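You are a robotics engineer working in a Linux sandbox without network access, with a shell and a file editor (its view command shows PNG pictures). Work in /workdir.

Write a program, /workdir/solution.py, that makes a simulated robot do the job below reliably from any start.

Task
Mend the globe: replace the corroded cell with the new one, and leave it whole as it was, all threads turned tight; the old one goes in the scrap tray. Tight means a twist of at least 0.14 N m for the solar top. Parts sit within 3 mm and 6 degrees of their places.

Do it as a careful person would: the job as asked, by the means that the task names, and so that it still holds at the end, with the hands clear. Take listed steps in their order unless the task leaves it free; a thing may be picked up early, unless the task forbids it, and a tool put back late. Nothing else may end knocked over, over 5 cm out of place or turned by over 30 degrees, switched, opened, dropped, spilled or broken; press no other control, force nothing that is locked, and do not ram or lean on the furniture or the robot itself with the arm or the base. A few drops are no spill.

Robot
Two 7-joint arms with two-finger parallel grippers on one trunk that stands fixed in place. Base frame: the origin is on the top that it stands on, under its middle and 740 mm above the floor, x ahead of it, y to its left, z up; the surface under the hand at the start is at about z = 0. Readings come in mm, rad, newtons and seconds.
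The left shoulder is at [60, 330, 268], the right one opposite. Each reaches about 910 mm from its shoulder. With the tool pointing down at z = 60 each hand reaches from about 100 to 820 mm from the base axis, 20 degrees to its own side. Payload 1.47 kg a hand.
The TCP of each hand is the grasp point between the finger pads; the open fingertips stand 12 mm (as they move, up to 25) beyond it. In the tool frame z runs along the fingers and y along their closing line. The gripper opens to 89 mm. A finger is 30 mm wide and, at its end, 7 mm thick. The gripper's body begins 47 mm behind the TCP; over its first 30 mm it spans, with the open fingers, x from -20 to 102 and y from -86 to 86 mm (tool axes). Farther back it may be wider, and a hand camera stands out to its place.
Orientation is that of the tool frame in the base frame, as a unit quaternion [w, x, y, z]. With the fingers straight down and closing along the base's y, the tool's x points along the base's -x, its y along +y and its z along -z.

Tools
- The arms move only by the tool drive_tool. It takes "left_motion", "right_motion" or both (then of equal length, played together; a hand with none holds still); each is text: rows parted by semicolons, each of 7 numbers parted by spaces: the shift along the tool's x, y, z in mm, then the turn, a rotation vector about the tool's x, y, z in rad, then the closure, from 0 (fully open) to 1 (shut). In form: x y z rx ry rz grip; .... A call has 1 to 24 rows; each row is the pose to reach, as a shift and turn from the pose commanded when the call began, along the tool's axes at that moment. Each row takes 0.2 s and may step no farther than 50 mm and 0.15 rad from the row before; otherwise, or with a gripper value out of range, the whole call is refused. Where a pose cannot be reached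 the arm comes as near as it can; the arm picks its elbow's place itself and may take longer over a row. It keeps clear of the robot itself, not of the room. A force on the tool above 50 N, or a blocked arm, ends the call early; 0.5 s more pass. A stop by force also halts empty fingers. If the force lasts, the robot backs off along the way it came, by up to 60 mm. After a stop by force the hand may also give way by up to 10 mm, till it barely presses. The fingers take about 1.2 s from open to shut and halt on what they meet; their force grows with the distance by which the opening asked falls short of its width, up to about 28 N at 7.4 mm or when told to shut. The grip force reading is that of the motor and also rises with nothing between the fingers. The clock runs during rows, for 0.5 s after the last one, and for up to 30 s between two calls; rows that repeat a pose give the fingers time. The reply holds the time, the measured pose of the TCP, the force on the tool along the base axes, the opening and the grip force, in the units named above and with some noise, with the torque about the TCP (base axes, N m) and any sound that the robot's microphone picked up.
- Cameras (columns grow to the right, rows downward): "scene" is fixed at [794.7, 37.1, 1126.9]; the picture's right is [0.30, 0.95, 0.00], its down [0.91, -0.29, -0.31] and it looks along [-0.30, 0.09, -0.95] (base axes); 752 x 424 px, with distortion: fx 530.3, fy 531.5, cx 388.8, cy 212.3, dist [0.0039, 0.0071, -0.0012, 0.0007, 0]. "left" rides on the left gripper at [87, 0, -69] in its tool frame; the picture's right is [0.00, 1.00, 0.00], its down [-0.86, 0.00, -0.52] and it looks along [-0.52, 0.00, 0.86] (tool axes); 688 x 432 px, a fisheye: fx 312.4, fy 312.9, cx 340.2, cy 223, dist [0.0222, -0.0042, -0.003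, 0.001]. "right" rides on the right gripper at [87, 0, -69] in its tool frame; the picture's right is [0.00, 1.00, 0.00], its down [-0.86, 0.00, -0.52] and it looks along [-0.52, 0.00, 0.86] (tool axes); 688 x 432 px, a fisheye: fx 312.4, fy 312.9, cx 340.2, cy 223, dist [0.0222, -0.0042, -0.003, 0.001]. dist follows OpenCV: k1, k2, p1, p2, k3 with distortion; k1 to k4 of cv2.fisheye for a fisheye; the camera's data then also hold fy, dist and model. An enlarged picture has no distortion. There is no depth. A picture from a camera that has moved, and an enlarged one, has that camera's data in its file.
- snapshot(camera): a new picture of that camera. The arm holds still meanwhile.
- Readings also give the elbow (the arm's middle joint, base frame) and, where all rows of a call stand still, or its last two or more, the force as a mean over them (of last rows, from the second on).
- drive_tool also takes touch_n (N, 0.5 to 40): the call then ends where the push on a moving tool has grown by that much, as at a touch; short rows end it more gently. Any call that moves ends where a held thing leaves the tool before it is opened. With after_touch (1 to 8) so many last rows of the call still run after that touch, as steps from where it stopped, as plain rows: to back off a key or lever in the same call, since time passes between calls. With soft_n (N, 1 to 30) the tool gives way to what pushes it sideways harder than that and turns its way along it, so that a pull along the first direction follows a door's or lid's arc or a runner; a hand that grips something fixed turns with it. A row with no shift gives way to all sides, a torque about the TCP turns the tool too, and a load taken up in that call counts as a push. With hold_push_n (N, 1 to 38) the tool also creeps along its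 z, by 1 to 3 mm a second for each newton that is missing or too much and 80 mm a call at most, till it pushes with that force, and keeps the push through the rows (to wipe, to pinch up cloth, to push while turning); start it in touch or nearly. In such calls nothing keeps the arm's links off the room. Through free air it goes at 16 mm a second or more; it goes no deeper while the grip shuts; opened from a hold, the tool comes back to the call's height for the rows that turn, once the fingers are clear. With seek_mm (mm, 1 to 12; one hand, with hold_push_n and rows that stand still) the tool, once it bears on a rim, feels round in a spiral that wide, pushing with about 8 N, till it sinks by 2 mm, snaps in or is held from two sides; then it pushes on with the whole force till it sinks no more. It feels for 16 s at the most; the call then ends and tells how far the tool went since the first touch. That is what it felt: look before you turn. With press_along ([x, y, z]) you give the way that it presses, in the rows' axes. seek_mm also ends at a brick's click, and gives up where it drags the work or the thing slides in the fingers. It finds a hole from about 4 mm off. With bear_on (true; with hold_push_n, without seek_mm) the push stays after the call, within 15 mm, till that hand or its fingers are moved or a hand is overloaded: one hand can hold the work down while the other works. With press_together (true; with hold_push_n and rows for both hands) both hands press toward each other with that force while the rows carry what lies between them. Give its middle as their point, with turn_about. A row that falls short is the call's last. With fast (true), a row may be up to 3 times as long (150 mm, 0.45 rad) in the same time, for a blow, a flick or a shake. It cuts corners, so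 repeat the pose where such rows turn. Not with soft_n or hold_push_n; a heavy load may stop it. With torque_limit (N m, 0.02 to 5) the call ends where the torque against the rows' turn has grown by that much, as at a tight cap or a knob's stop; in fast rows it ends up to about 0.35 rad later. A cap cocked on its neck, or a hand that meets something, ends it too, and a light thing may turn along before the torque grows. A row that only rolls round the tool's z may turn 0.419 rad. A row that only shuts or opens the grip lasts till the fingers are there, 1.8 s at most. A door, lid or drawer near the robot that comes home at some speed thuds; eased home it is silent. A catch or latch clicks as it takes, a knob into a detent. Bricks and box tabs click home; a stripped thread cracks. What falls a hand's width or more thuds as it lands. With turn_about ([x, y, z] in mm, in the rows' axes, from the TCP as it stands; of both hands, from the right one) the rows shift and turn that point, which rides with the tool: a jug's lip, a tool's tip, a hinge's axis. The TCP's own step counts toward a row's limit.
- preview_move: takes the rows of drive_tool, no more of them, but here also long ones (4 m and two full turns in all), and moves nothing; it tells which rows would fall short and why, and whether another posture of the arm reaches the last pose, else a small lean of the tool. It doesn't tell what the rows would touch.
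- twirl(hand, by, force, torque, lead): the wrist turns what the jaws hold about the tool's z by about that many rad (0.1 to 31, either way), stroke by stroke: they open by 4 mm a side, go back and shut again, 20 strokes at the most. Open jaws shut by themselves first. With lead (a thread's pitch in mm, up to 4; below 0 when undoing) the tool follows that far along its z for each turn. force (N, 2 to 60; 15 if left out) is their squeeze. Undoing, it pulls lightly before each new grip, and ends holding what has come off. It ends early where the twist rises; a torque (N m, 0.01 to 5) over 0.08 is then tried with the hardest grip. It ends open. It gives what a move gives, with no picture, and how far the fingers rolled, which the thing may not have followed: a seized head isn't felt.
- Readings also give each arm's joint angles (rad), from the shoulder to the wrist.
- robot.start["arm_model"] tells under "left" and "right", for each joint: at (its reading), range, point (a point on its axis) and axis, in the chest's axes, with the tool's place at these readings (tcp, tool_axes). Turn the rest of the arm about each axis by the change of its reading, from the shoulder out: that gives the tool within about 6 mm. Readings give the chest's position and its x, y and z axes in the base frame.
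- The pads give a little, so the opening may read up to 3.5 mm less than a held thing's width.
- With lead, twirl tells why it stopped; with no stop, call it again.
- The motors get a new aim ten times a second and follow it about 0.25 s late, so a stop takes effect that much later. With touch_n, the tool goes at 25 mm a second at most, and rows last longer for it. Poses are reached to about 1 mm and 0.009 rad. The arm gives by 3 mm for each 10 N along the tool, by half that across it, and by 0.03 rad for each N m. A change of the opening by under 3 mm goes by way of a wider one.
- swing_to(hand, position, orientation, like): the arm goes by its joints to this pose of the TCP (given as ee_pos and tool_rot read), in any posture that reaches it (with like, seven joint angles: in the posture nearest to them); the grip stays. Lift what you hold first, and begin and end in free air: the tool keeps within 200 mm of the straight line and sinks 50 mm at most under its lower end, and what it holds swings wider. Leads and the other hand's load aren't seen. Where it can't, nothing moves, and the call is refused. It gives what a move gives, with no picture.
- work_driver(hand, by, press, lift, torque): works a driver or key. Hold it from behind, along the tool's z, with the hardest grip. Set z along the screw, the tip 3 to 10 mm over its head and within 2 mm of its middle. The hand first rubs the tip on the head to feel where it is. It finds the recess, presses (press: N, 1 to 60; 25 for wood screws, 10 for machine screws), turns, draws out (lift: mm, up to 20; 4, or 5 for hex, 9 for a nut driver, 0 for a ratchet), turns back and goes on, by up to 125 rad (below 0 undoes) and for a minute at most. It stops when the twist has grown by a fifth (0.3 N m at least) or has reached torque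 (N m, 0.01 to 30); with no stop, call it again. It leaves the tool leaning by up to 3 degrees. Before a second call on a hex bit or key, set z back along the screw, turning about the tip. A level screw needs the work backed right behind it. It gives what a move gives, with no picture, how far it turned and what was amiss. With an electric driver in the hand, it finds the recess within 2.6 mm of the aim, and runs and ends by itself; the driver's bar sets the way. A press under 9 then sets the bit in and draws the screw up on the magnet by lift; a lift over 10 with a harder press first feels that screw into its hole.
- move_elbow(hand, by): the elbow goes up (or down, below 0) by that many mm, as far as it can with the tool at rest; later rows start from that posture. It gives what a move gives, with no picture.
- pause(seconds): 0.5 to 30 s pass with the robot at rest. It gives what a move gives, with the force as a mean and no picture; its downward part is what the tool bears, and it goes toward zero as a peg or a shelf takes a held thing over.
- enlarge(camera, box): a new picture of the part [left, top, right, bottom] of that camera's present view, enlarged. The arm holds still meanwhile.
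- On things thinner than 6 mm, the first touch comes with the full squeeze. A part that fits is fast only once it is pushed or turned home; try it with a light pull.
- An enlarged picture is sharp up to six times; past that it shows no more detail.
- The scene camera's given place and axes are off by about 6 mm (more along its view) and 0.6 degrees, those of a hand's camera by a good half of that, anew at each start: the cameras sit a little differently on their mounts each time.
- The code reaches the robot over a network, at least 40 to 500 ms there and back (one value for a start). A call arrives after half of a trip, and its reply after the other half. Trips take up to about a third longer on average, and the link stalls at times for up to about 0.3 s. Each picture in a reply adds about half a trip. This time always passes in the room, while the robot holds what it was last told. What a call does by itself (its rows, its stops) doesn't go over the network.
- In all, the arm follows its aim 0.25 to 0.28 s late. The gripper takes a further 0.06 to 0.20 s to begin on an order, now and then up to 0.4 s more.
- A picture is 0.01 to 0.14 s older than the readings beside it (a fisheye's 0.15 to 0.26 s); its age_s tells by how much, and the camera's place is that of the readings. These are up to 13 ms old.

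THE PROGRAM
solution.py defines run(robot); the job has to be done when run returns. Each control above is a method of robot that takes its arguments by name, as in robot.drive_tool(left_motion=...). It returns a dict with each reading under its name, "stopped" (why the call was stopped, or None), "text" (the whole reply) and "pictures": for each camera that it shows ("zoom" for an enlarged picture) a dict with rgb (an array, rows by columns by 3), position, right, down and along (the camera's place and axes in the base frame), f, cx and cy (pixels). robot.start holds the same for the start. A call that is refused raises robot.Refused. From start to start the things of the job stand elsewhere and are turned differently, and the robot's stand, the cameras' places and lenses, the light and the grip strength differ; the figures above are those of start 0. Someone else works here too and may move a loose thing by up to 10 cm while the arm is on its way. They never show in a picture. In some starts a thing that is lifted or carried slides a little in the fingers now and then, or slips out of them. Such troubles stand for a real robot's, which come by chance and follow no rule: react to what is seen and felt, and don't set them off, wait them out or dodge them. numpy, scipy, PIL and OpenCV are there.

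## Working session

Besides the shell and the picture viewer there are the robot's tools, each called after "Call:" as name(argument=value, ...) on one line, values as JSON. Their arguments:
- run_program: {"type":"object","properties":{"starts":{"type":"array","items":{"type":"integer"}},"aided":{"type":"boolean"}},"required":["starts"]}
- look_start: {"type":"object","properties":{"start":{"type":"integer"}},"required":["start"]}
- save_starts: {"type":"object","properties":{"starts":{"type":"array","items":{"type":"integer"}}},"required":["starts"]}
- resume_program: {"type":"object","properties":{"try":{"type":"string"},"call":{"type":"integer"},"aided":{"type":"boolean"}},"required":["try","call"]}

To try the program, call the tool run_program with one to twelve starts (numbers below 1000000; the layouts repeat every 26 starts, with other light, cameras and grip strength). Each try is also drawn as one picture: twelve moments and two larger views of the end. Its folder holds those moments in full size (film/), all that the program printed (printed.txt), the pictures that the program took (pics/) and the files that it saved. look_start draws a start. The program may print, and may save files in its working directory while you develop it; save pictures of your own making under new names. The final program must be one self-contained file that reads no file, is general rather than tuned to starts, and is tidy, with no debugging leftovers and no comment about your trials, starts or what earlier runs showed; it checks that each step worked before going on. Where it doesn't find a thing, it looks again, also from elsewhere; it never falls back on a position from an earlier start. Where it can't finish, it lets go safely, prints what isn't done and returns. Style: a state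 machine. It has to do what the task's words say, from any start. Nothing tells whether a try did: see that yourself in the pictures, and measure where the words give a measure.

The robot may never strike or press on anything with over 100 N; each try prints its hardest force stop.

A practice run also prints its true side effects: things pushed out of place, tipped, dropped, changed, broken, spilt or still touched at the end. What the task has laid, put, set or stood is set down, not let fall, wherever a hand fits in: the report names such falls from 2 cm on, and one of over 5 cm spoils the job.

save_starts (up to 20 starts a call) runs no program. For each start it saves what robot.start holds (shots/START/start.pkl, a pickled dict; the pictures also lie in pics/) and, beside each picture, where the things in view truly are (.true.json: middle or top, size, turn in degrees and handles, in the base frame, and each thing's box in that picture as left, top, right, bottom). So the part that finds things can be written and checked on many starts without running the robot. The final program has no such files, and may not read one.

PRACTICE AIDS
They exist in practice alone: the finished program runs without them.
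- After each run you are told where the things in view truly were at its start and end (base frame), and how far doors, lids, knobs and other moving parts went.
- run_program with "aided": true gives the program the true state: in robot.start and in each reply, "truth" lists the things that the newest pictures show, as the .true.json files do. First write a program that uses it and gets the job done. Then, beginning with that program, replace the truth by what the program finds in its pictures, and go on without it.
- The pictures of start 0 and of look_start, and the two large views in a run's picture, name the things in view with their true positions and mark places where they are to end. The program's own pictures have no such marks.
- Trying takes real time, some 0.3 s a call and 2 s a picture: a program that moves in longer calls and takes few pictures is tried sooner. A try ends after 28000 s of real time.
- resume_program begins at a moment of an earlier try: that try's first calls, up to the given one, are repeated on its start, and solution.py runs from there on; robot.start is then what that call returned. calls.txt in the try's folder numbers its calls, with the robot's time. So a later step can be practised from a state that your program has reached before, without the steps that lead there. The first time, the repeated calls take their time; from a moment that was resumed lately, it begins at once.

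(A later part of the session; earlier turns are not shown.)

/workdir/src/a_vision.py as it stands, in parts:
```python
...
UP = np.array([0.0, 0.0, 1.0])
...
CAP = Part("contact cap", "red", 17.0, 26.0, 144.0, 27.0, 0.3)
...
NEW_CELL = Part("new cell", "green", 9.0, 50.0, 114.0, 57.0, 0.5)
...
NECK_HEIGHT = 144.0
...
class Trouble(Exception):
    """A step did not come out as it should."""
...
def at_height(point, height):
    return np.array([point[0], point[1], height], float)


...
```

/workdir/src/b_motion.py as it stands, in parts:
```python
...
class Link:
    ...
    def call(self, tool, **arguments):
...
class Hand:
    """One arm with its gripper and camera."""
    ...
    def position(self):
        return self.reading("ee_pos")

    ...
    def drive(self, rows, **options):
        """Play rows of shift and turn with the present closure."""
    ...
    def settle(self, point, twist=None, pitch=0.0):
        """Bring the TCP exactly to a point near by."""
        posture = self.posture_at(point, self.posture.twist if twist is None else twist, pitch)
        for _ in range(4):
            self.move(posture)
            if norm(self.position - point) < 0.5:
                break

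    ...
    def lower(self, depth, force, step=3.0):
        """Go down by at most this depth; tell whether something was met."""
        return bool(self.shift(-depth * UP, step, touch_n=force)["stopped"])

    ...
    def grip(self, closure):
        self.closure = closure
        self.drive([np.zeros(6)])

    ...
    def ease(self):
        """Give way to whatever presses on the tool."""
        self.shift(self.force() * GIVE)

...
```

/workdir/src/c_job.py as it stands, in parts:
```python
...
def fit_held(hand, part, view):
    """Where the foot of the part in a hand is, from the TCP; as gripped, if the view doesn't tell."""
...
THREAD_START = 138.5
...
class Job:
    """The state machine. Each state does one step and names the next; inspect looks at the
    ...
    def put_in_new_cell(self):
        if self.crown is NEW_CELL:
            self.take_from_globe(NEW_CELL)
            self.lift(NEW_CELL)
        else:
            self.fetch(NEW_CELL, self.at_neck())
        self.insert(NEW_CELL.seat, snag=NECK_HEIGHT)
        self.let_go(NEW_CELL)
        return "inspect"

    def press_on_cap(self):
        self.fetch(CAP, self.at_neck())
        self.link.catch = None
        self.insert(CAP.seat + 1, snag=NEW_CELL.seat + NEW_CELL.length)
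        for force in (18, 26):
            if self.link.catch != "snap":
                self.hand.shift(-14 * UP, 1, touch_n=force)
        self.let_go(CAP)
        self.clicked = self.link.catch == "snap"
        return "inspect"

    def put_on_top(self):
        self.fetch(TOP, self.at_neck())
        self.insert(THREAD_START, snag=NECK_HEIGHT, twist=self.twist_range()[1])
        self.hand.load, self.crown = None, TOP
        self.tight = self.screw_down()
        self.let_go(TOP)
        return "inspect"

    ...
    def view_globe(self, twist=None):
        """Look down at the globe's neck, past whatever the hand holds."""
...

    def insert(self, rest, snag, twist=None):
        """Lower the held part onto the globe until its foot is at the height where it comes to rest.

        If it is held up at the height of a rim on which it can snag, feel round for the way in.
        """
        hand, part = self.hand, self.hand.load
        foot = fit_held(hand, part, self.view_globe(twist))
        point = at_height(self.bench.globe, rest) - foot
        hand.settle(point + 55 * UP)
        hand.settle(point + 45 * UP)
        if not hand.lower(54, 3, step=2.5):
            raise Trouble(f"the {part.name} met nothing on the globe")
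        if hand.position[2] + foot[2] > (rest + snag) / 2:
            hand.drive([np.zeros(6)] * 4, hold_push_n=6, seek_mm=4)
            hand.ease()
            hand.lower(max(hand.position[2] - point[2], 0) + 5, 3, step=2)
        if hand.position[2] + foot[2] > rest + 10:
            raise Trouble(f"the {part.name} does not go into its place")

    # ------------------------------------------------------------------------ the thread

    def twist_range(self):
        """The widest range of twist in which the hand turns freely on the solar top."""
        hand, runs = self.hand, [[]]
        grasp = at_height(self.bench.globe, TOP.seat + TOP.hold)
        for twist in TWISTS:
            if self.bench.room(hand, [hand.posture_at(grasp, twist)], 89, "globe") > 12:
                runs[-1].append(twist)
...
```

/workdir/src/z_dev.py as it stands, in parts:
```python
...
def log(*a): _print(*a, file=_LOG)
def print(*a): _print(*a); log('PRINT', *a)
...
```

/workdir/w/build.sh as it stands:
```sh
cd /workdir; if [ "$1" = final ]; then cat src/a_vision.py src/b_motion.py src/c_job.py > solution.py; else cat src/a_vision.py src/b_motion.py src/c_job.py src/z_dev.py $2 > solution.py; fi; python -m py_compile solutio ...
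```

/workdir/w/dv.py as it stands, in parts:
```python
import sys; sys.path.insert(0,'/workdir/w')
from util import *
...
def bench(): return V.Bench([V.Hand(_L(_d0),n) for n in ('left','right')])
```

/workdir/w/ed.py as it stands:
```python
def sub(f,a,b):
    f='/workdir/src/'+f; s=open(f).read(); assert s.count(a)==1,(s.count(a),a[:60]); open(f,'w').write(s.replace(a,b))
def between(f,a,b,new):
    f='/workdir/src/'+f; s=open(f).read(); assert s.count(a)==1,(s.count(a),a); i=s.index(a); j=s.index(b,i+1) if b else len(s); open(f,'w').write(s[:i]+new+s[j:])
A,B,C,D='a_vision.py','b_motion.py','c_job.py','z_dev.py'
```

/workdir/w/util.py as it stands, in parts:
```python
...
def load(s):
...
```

Call:
run_program(starts=[101,104,105,106,107,108,109,111])

```text
start 101: the program ran to its end; ended at 494 s after 328 calls; force stops 0; side effects: none; picture: runs/022_start101/film.png
truly, at the start (base frame, mm): globe lantern middle [328.0, 92.0, 72.0], turned 26.0 degrees; new cell middle [527.0, 142.0, 25.0], turned 173.0 degrees; solar top middle [328.0, 92.0, 156.0], turned 26.0 degrees; scrap tray top [108.0, -95.0, 4.0], turned 48.0 degrees; globe lantern leaflet middle [339.0, 475.0, 133.0], turned 56.0 degrees; cell board middle [456.0, 215.0, 12.0], turned 54.0 degrees
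truly, at the end (base frame, mm): globe lantern middle [329.0, 95.0, 72.0], turned 24.0 degrees; new cell middle [328.0, 95.0, 139.0], turned -179.0 degrees; solar top middle [329.0, 95.0, 156.0], turned -62.0 degrees; corroded cell middle [110.0, -97.0, 29.0], turned 21.0 degrees; scrap tray top [108.0, -95.0, 4.0], turned 48.0 degrees; globe lantern leaflet middle [339.0, 475.0, 133.0], turned 56.0 degrees; cell board middle [456.0, 215.0, 12.0], turned 54.0 degrees
The globe is mended: new cell in, cap clicked home, top tight, old cell in the tray.

start 104: the program ran to its end; ended at 540 s after 332 calls; force stops 0; side effects: none; picture: runs/022_start104/film.png
truly, at the start (base frame, mm): globe lantern middle [304.0, 105.0, 72.0], turned 70.0 degrees; new cell middle [600.0, 191.0, 25.0], turned 35.0 degrees; solar top middle [304.0, 105.0, 156.0], turned 70.0 degrees; scrap tray top [212.0, -86.0, 4.0], turned 68.0 degrees; cell board middle [427.0, 244.0, 12.0], turned 77.0 degrees; globe lantern leaflet middle [428.0, 511.0, 133.0], turned 46.0 degrees
truly, at the end (base frame, mm): globe lantern middle [305.0, 105.0, 72.0], turned 68.0 degrees; solar top middle [305.0, 105.0, 156.0], turned -46.0 degrees; corroded cell middle [212.0, -86.0, 29.0], turned 67.0 degrees; scrap tray top [212.0, -86.0, 4.0], turned 68.0 degrees; globe lantern leaflet middle [428.0, 511.0, 133.0], turned 46.0 degrees; cell board middle [427.0, 244.0, 12.0], turned 77.0 degrees
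The globe is mended: new cell in, cap clicked home, top tight, old cell in the tray.

start 105: the program ran to its end; ended at 667 s after 346 calls; force stops 0; side effects: none; picture: runs/022_start105/film.png
truly, at the start (base frame, mm): globe lantern middle [256.0, 100.0, 72.0], turned 70.0 degrees; new cell middle [358.0, 215.0, 25.0], turned -3.0 degrees; solar top middle [256.0, 100.0, 156.0], turned 70.0 degrees; scrap tray top [143.0, -63.0, 4.0], turned 60.0 degrees; globe lantern leaflet middle [322.0, 526.0, 133.0], turned 59.0 degrees; cell board middle [471.0, 239.0, 12.0], turned 32.0 degrees
truly, at the end (base frame, mm): globe lantern middle [257.0, 99.0, 72.0], turned 68.0 degrees; solar top middle [257.0, 99.0, 156.0], turned -75.0 degrees; corroded cell middle [142.0, -63.0, 29.0], turned 68.0 degrees; scrap tray top [143.0, -63.0, 4.0], turned 60.0 degrees; globe lantern leaflet middle [322.0, 526.0, 133.0], turned 59.0 degrees; cell board middle [471.0, 239.0, 12.0], turned 32.0 degrees
The globe is mended: new cell in, cap clicked home, top tight, old cell in the tray.

start 106: the program ran to its end; ended at 530 s after 321 calls; force stops 0; side effects: none; picture: runs/022_start106/film.png
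truly, at the start (base frame, mm): globe lantern middle [454.0, 111.0, 72.0], turned 61.0 degrees; new cell middle [315.0, 222.0, 25.0], turned 38.0 degrees; solar top middle [454.0, 111.0, 156.0], turned 61.0 degrees; scrap tray top [191.0, 26.0, 4.0], turned 37.0 degrees; globe lantern leaflet middle [390.0, 531.0, 133.0], turned 56.0 degrees; cell board middle [533.0, 311.0, 12.0], turned 29.0 degrees; scrap tray middle [191.0, 26.0, 14.0], turned 37.0 degrees
truly, at the end (base frame, mm): globe lantern middle [458.0, 110.0, 72.0], turned 64.0 degrees; solar top middle [458.0, 110.0, 156.0], turned -23.0 degrees; corroded cell middle [192.0, 26.0, 29.0], turned 19.0 degrees; scrap tray top [191.0, 25.0, 4.0], turned 37.0 degrees; globe lantern leaflet middle [390.0, 531.0, 133.0], turned 56.0 degrees; cell board middle [533.0, 311.0, 12.0], turned 29.0 degrees
The globe is mended: new cell in, cap clicked home, top tight, old cell in the tray.

start 107: the program ran to its end; ended at 677 s after 363 calls; force stops 0; side effects: none; picture: runs/022_start107/film.png
truly, at the start (base frame, mm): globe lantern middle [307.0, -13.0, 72.0], turned 33.0 degrees; new cell middle [176.0, 88.0, 25.0], turned -97.0 degrees; solar top middle [307.0, -13.0, 156.0], turned 33.0 degrees; scrap tray top [105.0, -108.0, 4.0], turned 63.0 degrees; cell board middle [424.0, 138.0, 12.0], turned 45.0 degrees; globe lantern leaflet middle [377.0, 407.0, 133.0], turned 45.0 degrees
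truly, at the end (base frame, mm): globe lantern middle [308.0, -13.0, 72.0], turned 33.0 degrees; new cell middle [308.0, -13.0, 139.0], turned 45.0 degrees; contact cap middle [308.0, -13.0, 157.0], turned 4.0 degrees; solar top middle [308.0, -13.0, 156.0], turned -23.0 degrees; corroded cell middle [104.0, -106.0, 29.0], turned 33.0 degrees; scrap tray top [105.0, -108.0, 4.0], turned 63.0 degrees; globe lantern leaflet middle [377.0, 407.0, 133.0], turned 45.0 degrees
The globe is mended: new cell in, cap clicked home, top tight, old cell in the tray.

start 108: the program ran to its end; ended at 666 s after 403 calls; force stops 0; side effects: none; picture: runs/022_start108/film.png
truly, at the start (base frame, mm): globe lantern middle [354.0, 65.0, 72.0], turned 0.0 degrees; new cell middle [441.0, 323.0, 25.0], turned -74.0 degrees; solar top middle [354.0, 65.0, 156.0], turned 0.0 degrees; scrap tray top [148.0, -64.0, 4.0], turned 53.0 degrees; cell board middle [464.0, 214.0, 12.0], turned 35.0 degrees; scrap tray middle [148.0, -64.0, 14.0], turned 53.0 degrees; globe lantern leaflet middle [389.0, 497.0, 133.0], turned 39.0 degrees
truly, at the end (base frame, mm): globe lantern middle [355.0, 64.0, 72.0], turned -1.0 degrees; solar top middle [355.0, 64.0, 156.0], turned -33.0 degrees; corroded cell middle [149.0, -65.0, 29.0], turned -10.0 degrees; scrap tray top [148.0, -64.0, 4.0], turned 53.0 degrees; globe lantern leaflet middle [389.0, 497.0, 133.0], turned 39.0 degrees
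put_in_new_cell: the new cell does not go into its place
The globe is mended: new cell in, cap clicked home, top tight, old cell in the tray.

start 109: the program ran to its end; ended at 667 s after 451 calls; force stops 0; side effects: none; picture: runs/022_start109/film.png
truly, at the start (base frame, mm): globe lantern middle [359.0, 51.0, 72.0], turned 21.0 degrees; new cell middle [403.0, 214.0, 25.0], turned 83.0 degrees; solar top middle [359.0, 51.0, 156.0], turned 21.0 degrees; scrap tray top [171.0, -63.0, 4.0], turned 50.0 degrees; scrap tray middle [171.0, -63.0, 14.0], turned 50.0 degrees; globe lantern leaflet middle [384.0, 474.0, 133.0], turned 46.0 degrees; cell board middle [504.0, 232.0, 12.0], turned 39.0 degrees
truly, at the end (base frame, mm): globe lantern middle [359.0, 51.0, 72.0], turned 21.0 degrees; new cell middle [358.0, 51.0, 139.0], turned 89.0 degrees; solar top middle [359.0, 51.0, 156.0], turned -4.0 degrees; corroded cell middle [169.0, -64.0, 29.0], turned 36.0 degrees; scrap tray top [171.0, -63.0, 4.0], turned 50.0 degrees; globe lantern leaflet middle [384.0, 474.0, 133.0], turned 46.0 degrees
put_in_new_cell: the new cell does not go into its place
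put_in_new_cell: the new cell does not go into its place
The globe is mended: new cell in, cap clicked home, top tight, old cell in the tray.

start 111: the program ran to its end; ended at 592 s after 370 calls; force stops 0; side effects: none; picture: runs/022_start111/film.png
truly, at the start (base frame, mm): globe lantern middle [245.0, -48.0, 72.0], turned -43.0 degrees; new cell middle [228.0, -190.0, 25.0], turned 167.0 degrees; solar top middle [245.0, -48.0, 156.0], turned -43.0 degrees; scrap tray top [181.0, 169.0, 4.0], turned -107.0 degrees; scrap tray middle [181.0, 169.0, 14.0], turned -107.0 degrees; globe lantern leaflet middle [442.0, -434.0, 133.0], turned -88.0 degrees
truly, at the end (base frame, mm): globe lantern middle [244.0, -47.0, 72.0], turned -44.0 degrees; new cell middle [244.0, -47.0, 139.0], turned -47.0 degrees; contact cap middle [244.0, -47.0, 157.0], turned -32.0 degrees; solar top middle [244.0, -47.0, 156.0], turned -38.0 degrees; corroded cell middle [181.0, 170.0, 29.0], turned -80.0 degrees; scrap tray top [181.0, 169.0, 4.0], turned -107.0 degrees; globe lantern leaflet middle [442.0, -434.0, 133.0], turned -88.0 degrees; cell board middle [201.0, -344.0, 12.0], turned -74.0 degrees
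The globe is mended: new cell in, cap clicked home, top tight, old cell in the tray.
```

```bash
cd /workdir && for s in 108 109; do grep -n -B1 -A9 'held new cell' runs/022_start$s/log.txt | cut -c1-260; echo; done
```

```text
41-[close_on] new cell [440.9  323.84  57.  ] -> None t=323.3 l p=[440.7 324.4  57. ] b=-0.85 F=[-0.2  0.1  0.6] Mz=-0.01 w=18.1 ez=557 
42:   held new cell [-0.17 -0.   60.12] 
43-[lower] 54 3 -> True t=343.0 l p=[354.5  65.3 185.6] b=-0.12 F=[-0.7  0.2 -0.3] Mz=-0.02 w=18.1 ez=568 
44-PRINT put_in_new_cell: the new cell does not go into its place
45-[comes_free] new cell -> True t=362.6 l p=[355.1  65.2 249.1] b=-0.12 F=[ 0.1  0.2 -0.1] Mz=0.01 w=18.1 ez=566 
46-[lower] 75 3 -> True t=372.3 l p=[618.3 320.2  57.3] b=-0.12 F=[-0.5  1.  -0.3] Mz=0.03 w=18.1 ez=499 
47-[set_down] [620. 320.   0.] 0.0 -> None t=377.4 l p=[618.1 319.5 117.4] b=-0.12 F=[ 0.5 -0.4  0.3] Mz=0.0 w=44.8 ez=518 
48-[recover] -> None t=377.4 l p=[618.1 319.5 117.4] b=-0.12 F=[ 0.5 -0.4  0.3] Mz=0.0 w=44.8 ez=518 
49-[inspect] -> put_in_new_cell t=383.8 l p=[333.5  85.8 251.4] b=-0.00 F=[0.1 0.1 0.6] Mz=0.02 w=44.4 ez=562  g=[354.67  65.07] crown=None
50-[examine] new cell [620. 320.  25.] -> Lie(middle=array([619.1 , 321.42,  25.  ]), axis=array([0., 0., 1.])) t=397.2 l p=[619.5 323.4 112.5] b=0.00 F=[ 0.1 -0.2 -0.6] Mz=0.02 w=88.6 ez=508  (array([619.1 , 321.42,  25.  ]), array([0., 0., 1.])) tilt=None
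51-[lower] 54.900000000000006 6 -> False t=406.6 l p=[617.2 321.5  58. ] b=-0.01 F=[ 0.2 -0.8 -0.7] Mz=0.02 w=44.0 ez=493 
52-[close_on] new cell [619.1  321.42  57.  ] -> None t=412.8 l p=[618.1 321.2  57.6] b=-0.01 F=[-0.1  0.4 -0.3] Mz=-0.01 w=17.8 ez=494 
53:   held new cell [-0.15 -0.   60.91] 
54-[lower] 54 3 -> True t=431.6 l p=[354.4  65.3 199.3] b=0.00 F=[-0.2 -0.3 -0.9] Mz=0.01 w=17.8 ez=566 
55-    > 451.6 drive_tool ['the left tool went since the first touch: [-4.2, -0.1, 0.4]']
56-[lower] 5 3 -> True t=455.0 l p=[351.7  65.5 171.5] b=0.03 F=[ 1.1 -0.1  0.2] Mz=-0.01 w=17.8 ez=566 
57-[insert] 114.0 -> None t=455.0 l p=[351.7  65.5 171.5] b=0.03 F=[ 1.1 -0.1  0.2] Mz=-0.01 w=17.8 ez=566 
58-[inspect] -> press_on_cap t=462.4 l p=[333.1  85.9 249. ] b=-0.00 F=[0.4 0.1 0. ] Mz=0.0 w=44.5 ez=559  g=[354.67  64.26] crown=new cell
59-[examine] contact cap [520. -20.  13.] -> Lie(middle=array([520.99, -18.9 ,  13.  ]), axis=array([0., 0., 1.])) t=474.6 l p=[521.1 -17.8  81.6] b=-0.00 F=[-0.6  0.  -0.2] Mz=-0.01 w=88.2 ez=493  (array([520.99, -18.9 ,  13.  ]), array([0., 0., 1.])) tilt=No
60-[lower] 53.400000000000006 6 -> False t=480.4 l p=[520.8 -20.3  29. ] b=0.00 F=[ 0.4 -0.1  0.1] Mz=0.03 w=62.4 ez=474 
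61-[close_on] contact cap [520.99 -18.9   27.  ] -> None t=484.5 l p=[520.7 -18.7  27.1] b=-0.00 F=[ 0.  -0.3  0.6] Mz=0.0 w=33.4 ez=471 
62-   held contact cap [ 0.24  0.   27.07] 

40-[close_on] new cell [402.02 212.62  57.  ] -> None t=277.5 r p=[401.7 212.8  57.1] b=-0.25 F=[-0.5 -0.1 -0.2] Mz=0.01 w=17.9 ez=440 
41:   held new cell [ 0.  0. 57.] 
42-[lower] 54 3 -> True t=296.4 r p=[357.6  50.6 185.6] b=-0.00 F=[-0.6 -0.2  0.2] Mz=0.0 w=17.9 ez=553 
43-PRINT put_in_new_cell: the new cell does not go into its place
44-[comes_free] new cell -> True t=314.0 r p=[357.6  49.1 247.5] b=-0.00 F=[-0.4  0.  -0.4] Mz=-0.01 w=17.9 ez=558 
45-[lower] 75 3 -> True t=322.4 r p=[550.1  12.1  57.1] b=0.00 F=[ 0.7 -0.2 -0.3] Mz=-0.02 w=17.9 ez=473 
46-[set_down] [550.  10.   0.] 0.0 -> None t=326.9 r p=[549.9  12.2 114.6] b=0.00 F=[0.4 0.4 0.5] Mz=-0.01 w=44.2 ez=493 
47-[recover] -> None t=326.9 r p=[549.9  12.2 114.6] b=0.00 F=[0.4 0.4 0.5] Mz=-0.01 w=44.2 ez=493 
48-[inspect] -> put_in_new_cell t=331.9 r p=[337.6  25.  251.1] b=-0.00 F=[0.1 0.3 0.5] Mz=0.0 w=45.0 ez=562  g=[357.49  50.59] crown=None
49-[examine] new cell [550.  10.  25.] -> Lie(middle=array([549.88,  12.45,  25.  ]), axis=array([0., 0., 1.])) t=343.6 r p=[547.5  12.  109.9] b=0.00 F=[-0.2 -0.4  0.6] Mz=-0.02 w=88.7 ez=492  (array([549.88,  12.45,  25.  ]), array([0., 0., 1.])) tilt=None
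50-[lower] 52.099999999999994 6 -> False t=352.2 r p=[550.2  12.4  58.1] b=-0.00 F=[-0.3 -0.4  0.3] Mz=0.02 w=44.1 ez=475 
51-[close_on] new cell [549.88  12.45  57.  ] -> None t=354.5 r p=[550.   12.6  57.4] b=0.00 F=[-0.8  0.7 -0.4] Mz=0.01 w=17.9 ez=473 
52:   held new cell [-0.  0. 57.] 
53-[lower] 54 3 -> True t=373.6 r p=[356.7  50.7 182.1] b=-0.01 F=[ 2.1 -2.5 -1.2] Mz=0.0 w=17.9 ez=555 
54-PRINT put_in_new_cell: the new cell does not go into its place
55-[comes_free] new cell -> True t=391.6 r p=[357.   49.8 245.8] b=-0.01 F=[-0.7  0.3  0.6] Mz=0.0 w=17.9 ez=559 
56-[lower] 75 3 -> True t=400.0 r p=[539.7 -38.4  57.5] b=-0.00 F=[ 0.3  0.3 -0.2] Mz=0.03 w=17.9 ez=496 
57-[set_down] [540. -40.   0.] 0.0 -> None t=404.7 r p=[540.2 -40.1 118.2] b=0.00 F=[ 0.7  0.3 -0.2] Mz=0.02 w=45.1 ez=515 
58-[recover] -> None t=404.7 r p=[540.2 -40.1 118.2] b=0.00 F=[ 0.7  0.3 -0.2] Mz=0.02 w=45.1 ez=515 
59-[inspect] -> put_in_new_cell t=409.6 r p=[338.8  26.4 250.4] b=-0.00 F=[-0.1  0.4  0.4] Mz=0.02 w=44.7 ez=564  g=[357.59  50.94] crown=None
60-[examine] new cell [540. -40.  25.] -> Lie(middle=array([539.2 , -38.88,  25.  ]), axis=array([0., 0., 1.])) t=421.4 r p=[535.  -38.5 113. ] b=-0.00 F=[ 0.  -0.6  0.2] Mz=-0.01 w=88.9 ez=514  (array([539.2 , -38.88,  25.  ]), array([0., 0., 1.])) tilt=None
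61-[lower] 54.8 6 -> False t=426.9 r p=[540.9 -39.9  56.9] b=0.00 F=[ 0.1  0.3 -0.8] Mz=-0.02 w=44.8 ez=493 
62-[close_on] new cell [539.2  -38.88  57.  ] -> None t=432.4 r p=[539.3 -39.1  57.3] b=0.01 F=[ 0.3  0.7 -1.1] Mz=0.0 w=17.9 ez=494 
63:   held new cell [ 0. -0. 57.] 
64-[lower] 54 3 -> True t=449.5 r p=[358.6  50.9 200.3] b=-0.01 F=[-0.3  0.   0.6] Mz=0.01 w=17.4 ez=556 
65-    > 454.2 drive_tool ['the right tool went since the first touch: [-1.4, -1.6, -29.2]', 'stopped in row 4 (right hand): it sank and bears again, or is held from two sides; the commanded pose is now the measured one']
66-[lower] 5 3 -> True t=457.3 r p=[357.2  49.8 170.8] b=-0.00 F=[ 0.5 -0.8  1.5] Mz=0.02 w=17.4 ez=552 
67-[insert] 114.0 -> None t=457.3 r p=[357.2  49.8 170.8] b=-0.00 F=[ 0.5 -0.8  1.5] Mz=0.02 w=17.4 ez=552 
68-[inspect] -> press_on_cap t=464.0 r p=[339.8  26.4 248.3] b=-0.00 F=[-0.7  0.5 -0.1] Mz=0.0 w=44.3 ez=564  g=[357.47  51.  ] crown=new cell
69-[examine] contact cap [460. -90.  13.] -> Lie(middle=array([456.54, -89.61,  13.  ]), axis=array([0., 0., 1.])) t=475.0 r p=[456.4 -87.4  81.4] b=-0.74 F=[-0.4 -0.6 -0.1] Mz=0.01 w=88.9 ez=544  (array([456.54, -89.61,  13.  ]), array([0., 0., 1.])) tilt=Non
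70-[lower] 53.0 6 -> False t=482.4 r p=[456.8 -89.   28. ] b=-0.74 F=[0.1 0.2 0.4] Mz=-0.01 w=61.9 ez=526 
71-[close_on] contact cap [456.54 -89.61  27.  ] -> None t=487.9 r p=[455.9 -89.4  27.2] b=-0.74 F=[0.1 0.4 0.5] Mz=0.02 w=33.2 ez=528 
72-   held contact cap [-0.07  0.   28.06] 
```

```bash
cd /workdir && for r in runs/022_*; do echo "== $r"; grep -h -e 'calibrate' -e misfit -e '   held' -e 'since the first' -e '^\[insert' $r/log.txt | cut -c1-150; grep '^\[torque' $r/log.txt | tail -5 | awk '{printf "%.2f ", $3}'; echo; done
```

```text
== runs/022_start101
[calibrate] -> None t=55.2 r p=[310.  111.7 249.7] b=-1.98 F=[0.7 0.  0.3] Mz=0.0 w=88.8 ez=547 mount=[-1.32 -3.3  -5.08] [-0.   -0.2   0.04]
   held new cell [ 0. -0. 57.] 
    > 285.7 drive_tool ['the right tool went since the first touch: [-0.1, -0.3, -27.1]', 'stopped in row 4 (right hand): it sank and bears again, or 
[insert] 114.0 -> None t=288.8 r p=[329.9  92.8 171.2] b=-0.01 F=[-0.8  0.2  1.1] Mz=0.01 w=17.6 ez=545 
   held contact cap [-0.1  -0.   26.25] 
[insert] 145.0 -> None t=338.8 r p=[329.9  92.7 172.4] b=0.38 F=[-1.3 -0.9  0.3] Mz=-0.01 w=33.8 ez=548 
   held solar top [-0.31 -0.   26.78] 
    > 402.6 drive_tool ['the right tool went since the first touch: [-1.5, -0.5, -5.5]', 'stopped in row 4 (right hand): it sank and bears again, or i
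[insert] 138.5 -> None t=405.6 r p=[329.2  92.6 167. ] b=2.21 F=[-1.1 -0.3  0.5] Mz=-0.03 w=58.0 ez=545 
0.13 0.15 0.17 0.22 0.22 
== runs/022_start104
[calibrate] -> None t=56.7 r p=[291.  127.5 251.1] b=-1.98 F=[ 0.4 -1.2 -0.9] Mz=0.03 w=88.8 ez=550 mount=[1.58 1.8  4.17] [-0.03  0.   -0.19]
[calibrate] -> None t=282.2 l p=[323.7 116.2 250.8] b=-1.98 F=[-0.9 -0.4  0. ] Mz=0.0 w=88.7 ez=550 mount=[-1.9  -0.81 -2.71] [ 0.07  0.03 -0.11]
   held new cell [-0.24 -0.   59.65] 
    > 332.6 drive_tool ['the left tool went since the first touch: [-0.2, 0.9, -27.5]', 'stopped in row 4 (left hand): it sank and bears again, or is 
[insert] 114.0 -> None t=335.8 l p=[303.5 105.7 170.9] b=0.01 F=[-0.6  0.3  0.3] Mz=0.01 w=17.5 ez=556 
   held contact cap [ 0.04  0.   27.35] 
    > 386.9 drive_tool ['the left tool went since the first touch: [0.6, 1.9, 0.7]', 'stopped in row 4 (left hand): it sank and bears again, or is hel
[insert] 145.0 -> None t=390.2 l p=[303.5 106.3 172.7] b=-0.02 F=[-0.7 -0.4  0.9] Mz=-0.01 w=33.6 ez=555 
   held solar top [-0.3   0.   27.41] 
[insert] 138.5 -> None t=440.8 l p=[303.9 105.7 166.4] b=2.20 F=[ 0.1  0.4 -1.2] Mz=0.03 w=57.1 ez=554 
0.14 0.21 0.22 0.21 0.59 
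== runs/022_start105
[calibrate] -> None t=52.6 r p=[217.1  74.2 246.6] b=0.88 F=[ 0.  -0.1  0.2] Mz=-0.01 w=88.9 ez=564 mount=[ 2.38 -0.8   2.3 ] [-0.25 -0.28 -0.36]
[calibrate] -> None t=219.1 l p=[285.8 105.3 249.1] b=-1.98 F=[ 0.3 -1.   0.4] Mz=0.04 w=88.7 ez=534 mount=[ 2.99 -2.55  4.97] [ 0.19 -0.09 -0.05]
   held new cell [ 0. -0. 57.] 
[insert] 114.0 -> None t=408.4 l p=[255.8  99.9 173. ] b=0.86 F=[0.3 0.3 0.4] Mz=0.01 w=17.8 ez=543 
   held contact cap [ 0.   -0.   27.63] 
[insert] 145.0 -> None t=470.0 l p=[255.6  99.7 172.2] b=0.85 F=[-0.3  0.1  1.1] Mz=-0.02 w=33.6 ez=547 
   held solar top [-0.  0. 28.] 
[insert] 138.5 -> None t=539.8 l p=[256.1  98.9 166.8] b=2.19 F=[ 1.4 -1.1  0.5] Mz=-0.04 w=57.1 ez=548 
0.19 0.15 0.15 0.21 0.58 
== runs/022_start106
[calibrate] -> None t=55.5 l p=[472.4 127.  249.5] b=-1.98 F=[-0.7  0.8 -0.6] Mz=-0.04 w=88.8 ez=560 mount=[-0.51  1.94 -3.84] [ 0.09  0.22 -0.21]
   held new cell [-0.16 -0.   61.  ] 
    > 316.2 drive_tool ['the left tool went since the first touch: [-1.5, -0.4, -0.3]']
[insert] 114.0 -> None t=319.6 l p=[454.7 111.3 171.2] b=-0.11 F=[1.  0.5 0.5] Mz=0.0 w=17.7 ez=562 
   held contact cap [-0. -0. 27.] 
    > 380.7 drive_tool ['the left tool went since the first touch: [-1.7, 1.9, -16.9]', 'stopped in row 4 (left hand): it sank and bears again, or is 
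[insert] 145.0 -> None t=384.0 l p=[456.7 110.7 171.2] b=0.02 F=[-0.3 -0.9  0. ] Mz=0.02 w=34.0 ez=558 
   held solar top [-0.26  0.   30.2 ] 
[insert] 138.5 -> None t=443.9 l p=[457.3 108.7 167.8] b=2.20 F=[ 0.9 -2.8  0. ] Mz=-0.01 w=57.0 ez=558 
0.02 0.15 0.15 0.20 0.23 
== runs/022_start107
[calibrate] -> None t=64.8 r p=[296.7   7.5 248.8] b=-1.98 F=[ 0.9 -0.7  0.1] Mz=0.02 w=88.7 ez=547 mount=[-1.74 -1.99  4.3 ] [ 0.11 -0.03 -0.08]
[calibrate] -> None t=333.6 l p=[333.5 -12.2 249.9] b=-1.99 F=[-0.3 -0.8  0.1] Mz=0.0 w=88.8 ez=566 mount=[ 0.52 -1.29  8.6 ] [ 0.15  0.15 -0.07]
   held new cell [-0.28  0.   60.32] 
    > 411.5 drive_tool ['the left tool went since the first touch: [1.0, -2.4, 0.5]']
[insert] 114.0 -> None t=415.5 l p=[307.8 -13.9 170.6] b=0.00 F=[-0.2  0.7 -0.4] Mz=-0.01 w=17.6 ez=565 
   held contact cap [-0.01 -0.   26.49] 
[insert] 145.0 -> None t=484.6 r p=[307.6 -14.5 172.5] b=0.48 F=[-0.2  0.4  0.2] Mz=-0.01 w=33.4 ez=564 
   held solar top [-0.49  0.   27.29] 
[insert] 138.5 -> None t=557.4 r p=[307.2 -13.9 167.2] b=2.20 F=[-1.6  2.4  0.3] Mz=0.0 w=57.6 ez=558 
0.18 0.19 0.19 0.20 0.45 
== runs/022_start108
[calibrate] -> None t=56.7 r p=[343.   87.9 250.6] b=-1.97 F=[ 0.4  0.4 -0.3] Mz=-0.03 w=88.7 ez=551 mount=[-0.86 -2.25  1.44] [-0.12 -0.33  0.13]
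[calibrate] -> None t=295.5 l p=[379.3  65.7 250.3] b=-1.98 F=[ 0.4  0.1 -0.3] Mz=0.04 w=88.8 ez=563 mount=[1.26 4.91 6.75] [ 0.54 -0.18 -0.22]
   held new cell [-0.17 -0.   60.12] 
   held new cell [-0.15 -0.   60.91] 
    > 451.6 drive_tool ['the left tool went since the first touch: [-4.2, -0.1, 0.4]']
[insert] 114.0 -> None t=455.0 l p=[351.7  65.5 171.5] b=0.03 F=[ 1.1 -0.1  0.2] Mz=-0.01 w=17.8 ez=566 
   held contact cap [ 0.24  0.   27.07] 
[insert] 145.0 -> None t=500.6 l p=[354.3  64.7 172.2] b=0.01 F=[-0.4 -0.3  1.7] Mz=-0.02 w=33.4 ez=568 
   held solar top [ 0.22  0.   28.97] 
[insert] 138.5 -> None t=563.5 l p=[353.9  63.9 167.5] b=2.21 F=[-0.5 -0.2 -1.8] Mz=-0.03 w=58.0 ez=565 
0.16 0.20 0.20 0.21 0.37 
== runs/022_start109
[calibrate] -> None t=54.6 r p=[348.2  73.4 247.4] b=-1.98 F=[ 0.5 -0.1 -0.8] Mz=-0.01 w=88.7 ez=560 mount=[0.83 1.1  0.79] [-0.03  0.3  -0.15]
   held new cell [ 0.  0. 57.] 
   held new cell [-0.  0. 57.] 
   held new cell [ 0. -0. 57.] 
    > 454.2 drive_tool ['the right tool went since the first touch: [-1.4, -1.6, -29.2]', 'stopped in row 4 (right hand): it sank and bears again, or 
[insert] 114.0 -> None t=457.3 r p=[357.2  49.8 170.8] b=-0.00 F=[ 0.5 -0.8  1.5] Mz=0.02 w=17.4 ez=552 
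   held contact cap [-0.07  0.   28.06] 
[insert] 145.0 -> None t=506.6 r p=[357.4  50.  172.3] b=-0.00 F=[-1.4 -0.4  1.6] Mz=0.03 w=33.2 ez=555 
   held solar top [ 0.33  0.   28.45] 
    > 571.9 drive_tool ['the right tool went since the first touch: [1.8, 0.0, -4.3]', 'stopped in row 4 (right hand): it sank and bears again, or is 
[insert] 138.5 -> None t=574.9 r p=[360.5  50.9 166.2] b=2.20 F=[-0.3  2.2  0.1] Mz=0.01 w=57.6 ez=551 
0.14 0.15 0.22 0.20 0.23 
== runs/022_start111
[calibrate] -> None t=55.0 l p=[269.6 -53.  249.4] b=-1.98 F=[-0.1 -0.1 -0.1] Mz=0.01 w=89.0 ez=564 mount=[ 0.62  4.53 -2.75] [ 0.56 -0.15 -0.07]
[calibrate] -> None t=316.2 r p=[235.3 -27.6 250.5] b=-1.98 F=[-1.4 -0.6 -0.8] Mz=0.0 w=89.0 ez=548 mount=[ 0.12 -0.37  9.21] [0.23 0.1  0.18]
   held new cell [-0. -0. 57.] 
    > 368.4 drive_tool ['the right tool went since the first touch: [-2.3, -1.6, 0.9]', 'stopped in row 4 (right hand): it sank and bears again, or is
[insert] 114.0 -> None t=371.8 r p=[242.9 -50.5 171.1] b=0.00 F=[0.7 0.5 0.7] Mz=0.0 w=17.6 ez=558 
   held contact cap [-0.  0. 27.] 
    > 435.6 drive_tool ['the right tool went since the first touch: [-1.1, 0.7, 0.0]']
[insert] 145.0 -> None t=438.7 r p=[244.2 -47.5 171.9] b=0.01 F=[ 1.2 -3.6  2.4] Mz=-0.02 w=33.9 ez=561 
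   held solar top [-0.18 -0.   27.85] 
[insert] 138.5 -> None t=498.2 r p=[244.3 -48.1 166.4] b=2.21 F=[-0.9  0.1 -0.8] Mz=0.05 w=57.6 ez=561 
0.17 0.22 0.22 0.22 0.65 
```

```bash
cd /workdir && grep -n 'screw_down' runs/022_start101/log.txt | cut -c1-150; tail -22 runs/022_start101/calls.txt; cat > solution.py <<'EOF'
import numpy as np
def run(robot):
    def tq():
        return np.mean([robot.pause(seconds=0.5)['right_torque'][2] for _ in range(6)])
    def step(a):
        r = robot.drive_tool(right_motion=f"0 0 0 0 0 {a/2} 1;0 0 0 0 0 {a} 1", hold_push_n=9)
        t = tq()
        print(f"{a:+.2f} j7={r['right_joint angles'][6]:.3f} z={r['right_ee_pos'][2]} T={t:.3f}", [l for l in r['text'].split('\n') if 'heard' in l or 'stopped' in l])
    print(tq())
    for i in range(8): step(-0.04)
    for i in range(40): step(0.03)
    for i in range(30): step(-0.04)
    robot.snapshot(camera='scene')
EOF
```

```text
89:[screw_down] -> True t=480.1 r p=[328.8  93.9 163.9] b=0.59 F=[-2.7 -1.5  8.9] Mz=0.2 w=58.0 ez=531 
307 465.7 s pause
308 466.8 s pause
309 468.0 s drive_tool
310 469.1 s pause
311 470.1 s pause
312 471.2 s pause
313 472.4 s drive_tool
314 473.5 s pause
315 474.6 s pause
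316 475.6 s pause
317 476.8 s drive_tool
318 477.9 s pause
319 479.0 s pause
320 480.1 s pause
321 481.2 s drive_tool
322 482.0 s drive_tool
323 483.8 s drive_tool
324 485.2 s drive_tool
325 486.6 s drive_tool
326 487.7 s pause
327 487.7 s snapshot
328 493.5 s drive_tool
```

Call:
resume_program(try="runs/022_start101", call=320)

```text
start 101: the program ran to its end; ended at 1085 s after 553 calls; force stops 0; side effects: globe top is still touched; picture: runs/023_start101/film.png
truly, at the start (base frame, mm): globe lantern middle [328.0, 92.0, 72.0], turned 26.0 degrees; new cell middle [527.0, 142.0, 25.0], turned 173.0 degrees; solar top middle [328.0, 92.0, 156.0], turned 26.0 degrees; scrap tray top [108.0, -95.0, 4.0], turned 48.0 degrees; globe lantern leaflet middle [339.0, 475.0, 133.0], turned 56.0 degrees; cell board middle [456.0, 215.0, 12.0], turned 54.0 degrees
truly, at the end (base frame, mm): globe lantern middle [324.0, 92.0, 72.0], turned 12.0 degrees; new cell middle [325.0, 92.0, 139.0], turned 170.0 degrees; solar top middle [324.0, 92.0, 157.0], turned -12.0 degrees; corroded cell middle [109.0, -97.0, 29.0], turned 18.0 degrees; scrap tray top [108.0, -95.0, 4.0], turned 48.0 degrees; cell board middle [456.0, 215.0, 12.0], turned 54.0 degrees; globe lantern leaflet middle [339.0, 475.0, 133.0], turned 56.0 degrees; scrap tray middle [108.0, -95.0, 14.0], turned 48.0 degrees
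z=161.6 T=-0.088 []
+0.03 j7=-1.319 z=161.6 T=0.082 []
+0.03 j7=-1.290 z=161.6 T=0.110 []
+0.03 j7=-1.265 z=161.6 T=0.122 []
+0.03 j7=-1.241 z=161.6 T=0.127 []
+0.03 j7=-1.211 z=161.5 T=0.122 []
+0.03 j7=-1.189 z=161.5 T=0.172 []
+0.03 j7=-1.164 z=161.5 T=0.165 []
+0.03 j7=-1.141 z=161.5 T=0.162 []
+0.03 j7=-1.110 z=161.5 T=0.178 []
+0.03 j7=-1.086 z=161.5 T=0.215 []
+0.03 j7=-1.061 z=161.4 T=0.180 []
+0.03 j7=-1.030 z=161.4 T=0.208 []
+0.03 j7=-1.011 z=161.5 T=0.193 []
+0.03 j7=-0.984 z=161.5 T=0.280 []
+0.03 j7=-0.960 z=161.1 T=0.432 []
+0.03 j7=-0.934 z=161.6 T=0.332 []
+0.03 j7=-0.908 z=161.5 T=0.337 []
+0.03 j7=-0.883 z=161.4 T=0.367 []
+0.03 j7=-0.860 z=161.4 T=0.425 []
+0.03 j7=-0.833 z=161.3 T=0.477 []
+0.03 j7=-0.805 z=161.2 T=0.488 []
+0.03 j7=-0.784 z=161.0 T=0.545 []
+0.03 j7=-0.752 z=161.0 T=0.547 []
+0.03 j7=-0.733 z=160.9 T=0.667 []
+0.03 j7=-0.700 z=160.8 T=0.580 []
+0.03 j7=-0.677 z=160.8 T=0.605 []
+0.03 j7=-0.660 z=160.7 T=0.605 []
+0.03 j7=-0.627 z=160.7 T=0.583 []
+0.03 j7=-0.597 z=161.0 T=0.480 []
+0.03 j7=-0.574 z=160.9 T=0.523 []
+0.03 j7=-0.550 z=160.9 T=0.618 []
+0.03 j7=-0.525 z=160.9 T=0.573 []
+0.03 j7=-0.496 z=160.9 T=0.528 []
+0.03 j7=-0.475 z=160.8 T=0.553 []
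+0.03 j7=-0.450 z=160.7 T=0.588 []
+0.03 j7=-0.422 z=160.6 T=0.540 []
+0.03 j7=-0.396 z=160.6 T=0.557 []
+0.03 j7=-0.368 z=160.6 T=0.442 []
+0.03 j7=-0.337 z=160.6 T=0.400 []
+0.03 j7=-0.312 z=160.4 T=0.440 []
-0.04 j7=-0.323 z=160.4 T=-0.233 []
-0.04 j7=-0.360 z=160.4 T=-0.222 []
-0.04 j7=-0.393 z=160.5 T=-0.215 []
-0.04 j7=-0.428 z=160.6 T=-0.198 []
-0.04 j7=-0.464 z=160.6 T=-0.198 []
-0.04 j7=-0.499 z=160.5 T=-0.170 []
-0.04 j7=-0.532 z=160.5 T=-0.152 []
-0.04 j7=-0.569 z=160.5 T=-0.152 []
-0.04 j7=-0.606 z=160.5 T=-0.125 []
-0.04 j7=-0.642 z=160.5 T=-0.090 []
-0.04 j7=-0.672 z=160.5 T=-0.062 []
-0.04 j7=-0.712 z=160.5 T=-0.062 []
-0.04 j7=-0.745 z=160.4 T=-0.060 []
-0.04 j7=-0.780 z=160.5 T=-0.045 []
-0.04 j7=-0.813 z=160.7 T=-0.055 []
-0.04 j7=-0.848 z=160.7 T=-0.058 []
-0.04 j7=-0.881 z=160.7 T=-0.047 []
-0.04 j7=-0.918 z=160.5 T=-0.077 []
-0.04 j7=-0.955 z=160.5 T=-0.057 []
-0.04 j7=-0.990 z=160.5 T=-0.085 []
-0.04 j7=-1.025 z=160.5 T=-0.073 []
-0.04 j7=-1.058 z=160.6 T=-0.047 []
-0.04 j7=-1.093 z=160.6 T=-0.038 []
-0.04 j7=-1.126 z=160.6 T=-0.088 []
-0.04 j7=-1.161 z=160.7 T=-0.068 []
-0.04 j7=-1.199 z=160.7 T=-0.060 []
-0.04 j7=-1.229 z=160.6 T=-0.065 []
-0.04 j7=-1.269 z=160.7 T=-0.055 []
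-0.04 j7=-1.304 z=160.6 T=-0.090 []
-0.04 j7=-1.337 z=160.7 T=-0.060 []
```

```bash
cd /workdir && cat > /tmp/e.py <<'EOF'
import sys; sys.path.insert(0,'/workdir/w')
from ed import *
between(C,"    def insert(self, rest, snag, twist=None):","    # ------------------------------------------------------------------------ the thread",'''    def insert(self, rest, twist=None):
        """Lower the held part onto the globe until its foot is at the height where it comes to rest.

        If it is held up on the way, push a little harder, and then feel round for the way in.
        """
        hand, part = self.hand, self.hand.load
        foot = fit_held(hand, part, self.view_globe(twist))
        point = at_height(self.bench.globe, rest) - foot

        def left():
            return hand.position[2] - point[2]

        hand.settle(point + 55 * UP)
        hand.settle(point + 45 * UP)
        if not hand.lower(54, 3, step=2.5):
            raise Trouble(f"the {part.name} met nothing on the globe")
        if left() > 3:
            hand.lower(left() + 5, 6, step=2)
        if left() > 3:
            hand.drive([np.zeros(6)] * 4, hold_push_n=6, seek_mm=4)
            hand.ease()
            hand.lower(max(left(), 0) + 5, 3, step=2)
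        if left() > 10:
            raise Trouble(f"the {part.name} does not go into its place")

''')
sub(C,"self.insert(NEW_CELL.seat, snag=NECK_HEIGHT)","self.insert(NEW_CELL.seat)")
sub(C,"self.insert(CAP.seat + 1, snag=NEW_CELL.seat + NEW_CELL.length)","self.insert(CAP.seat + 1)")
sub(C,"self.insert(THREAD_START, snag=NECK_HEIGHT, twist=self.twist_range()[1])","self.insert(THREAD_START, self.twist_range()[1])")
EOF
python /tmp/e.py
cat > w/x_drop.py <<'EOF'

# ======================= practice only: open the fingers during chosen carries
_rng = np.random.default_rng(int(abs(np.sum([1])) ))
_S = dict(carry=-1, plan={}, follows=0)
_lift0, _follow0 = Job.lift, Hand.follow
def _drop(h):
    log('DROP', h.load.name, h.position)
    c = h.closure
    h.link.call('drive_tool', **{f'{h.name}_motion': f'0 0 0 0 0 0 {max(0, 1 - (2 * h.load.radius + 12) / 89):.2f}'})
    h.grip(c)
def _lift(self, part, hang=None):
    _lift0(self, part, hang)
    who = [f.name for f in _tb.extract_stack()]
    key = (part.name, 'fetch' in who)
    _S['phase'] = None if 'recover' in who or 'pick_up_fallen' in who else _S['plan'].pop(key, None)
    if _S['phase'] == 0: _S['phase'] = None; _drop(self.hand)
def _follow(self, postures):
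    if self.load and _S.get('phase') and len(postures) > 5:
        k = max(2, int(len(postures) * _S['phase'])); _S['phase'] = None
        _follow0(self, postures[:k]); _drop(self)
    _follow0(self, postures)
Job.lift, Hand.follow = _lift, _follow
_run0 = run
def run(robot):
    rng = np.random.default_rng(int(abs(sum(robot.start['left_ee_pos']) + sum(robot.start['right_ee_pos'])) * 10))
    keys = [('solar top', False), ('contact cap', False), ('corroded cell', False), ('new cell', True), ('contact cap', True), ('solar top', True)]
    for i in rng.choice(6, 2, replace=False):
        _S['plan'][keys[i]] = rng.choice([0, 0.3, 0.5] if keys[i][1] else [0.4, 0.6, 0.9])
    log('PLAN', _S['plan'])
    _run0(robot)
EOF
sh w/build.sh dev w/x_drop.py
```

```text
1542 solution.py
```

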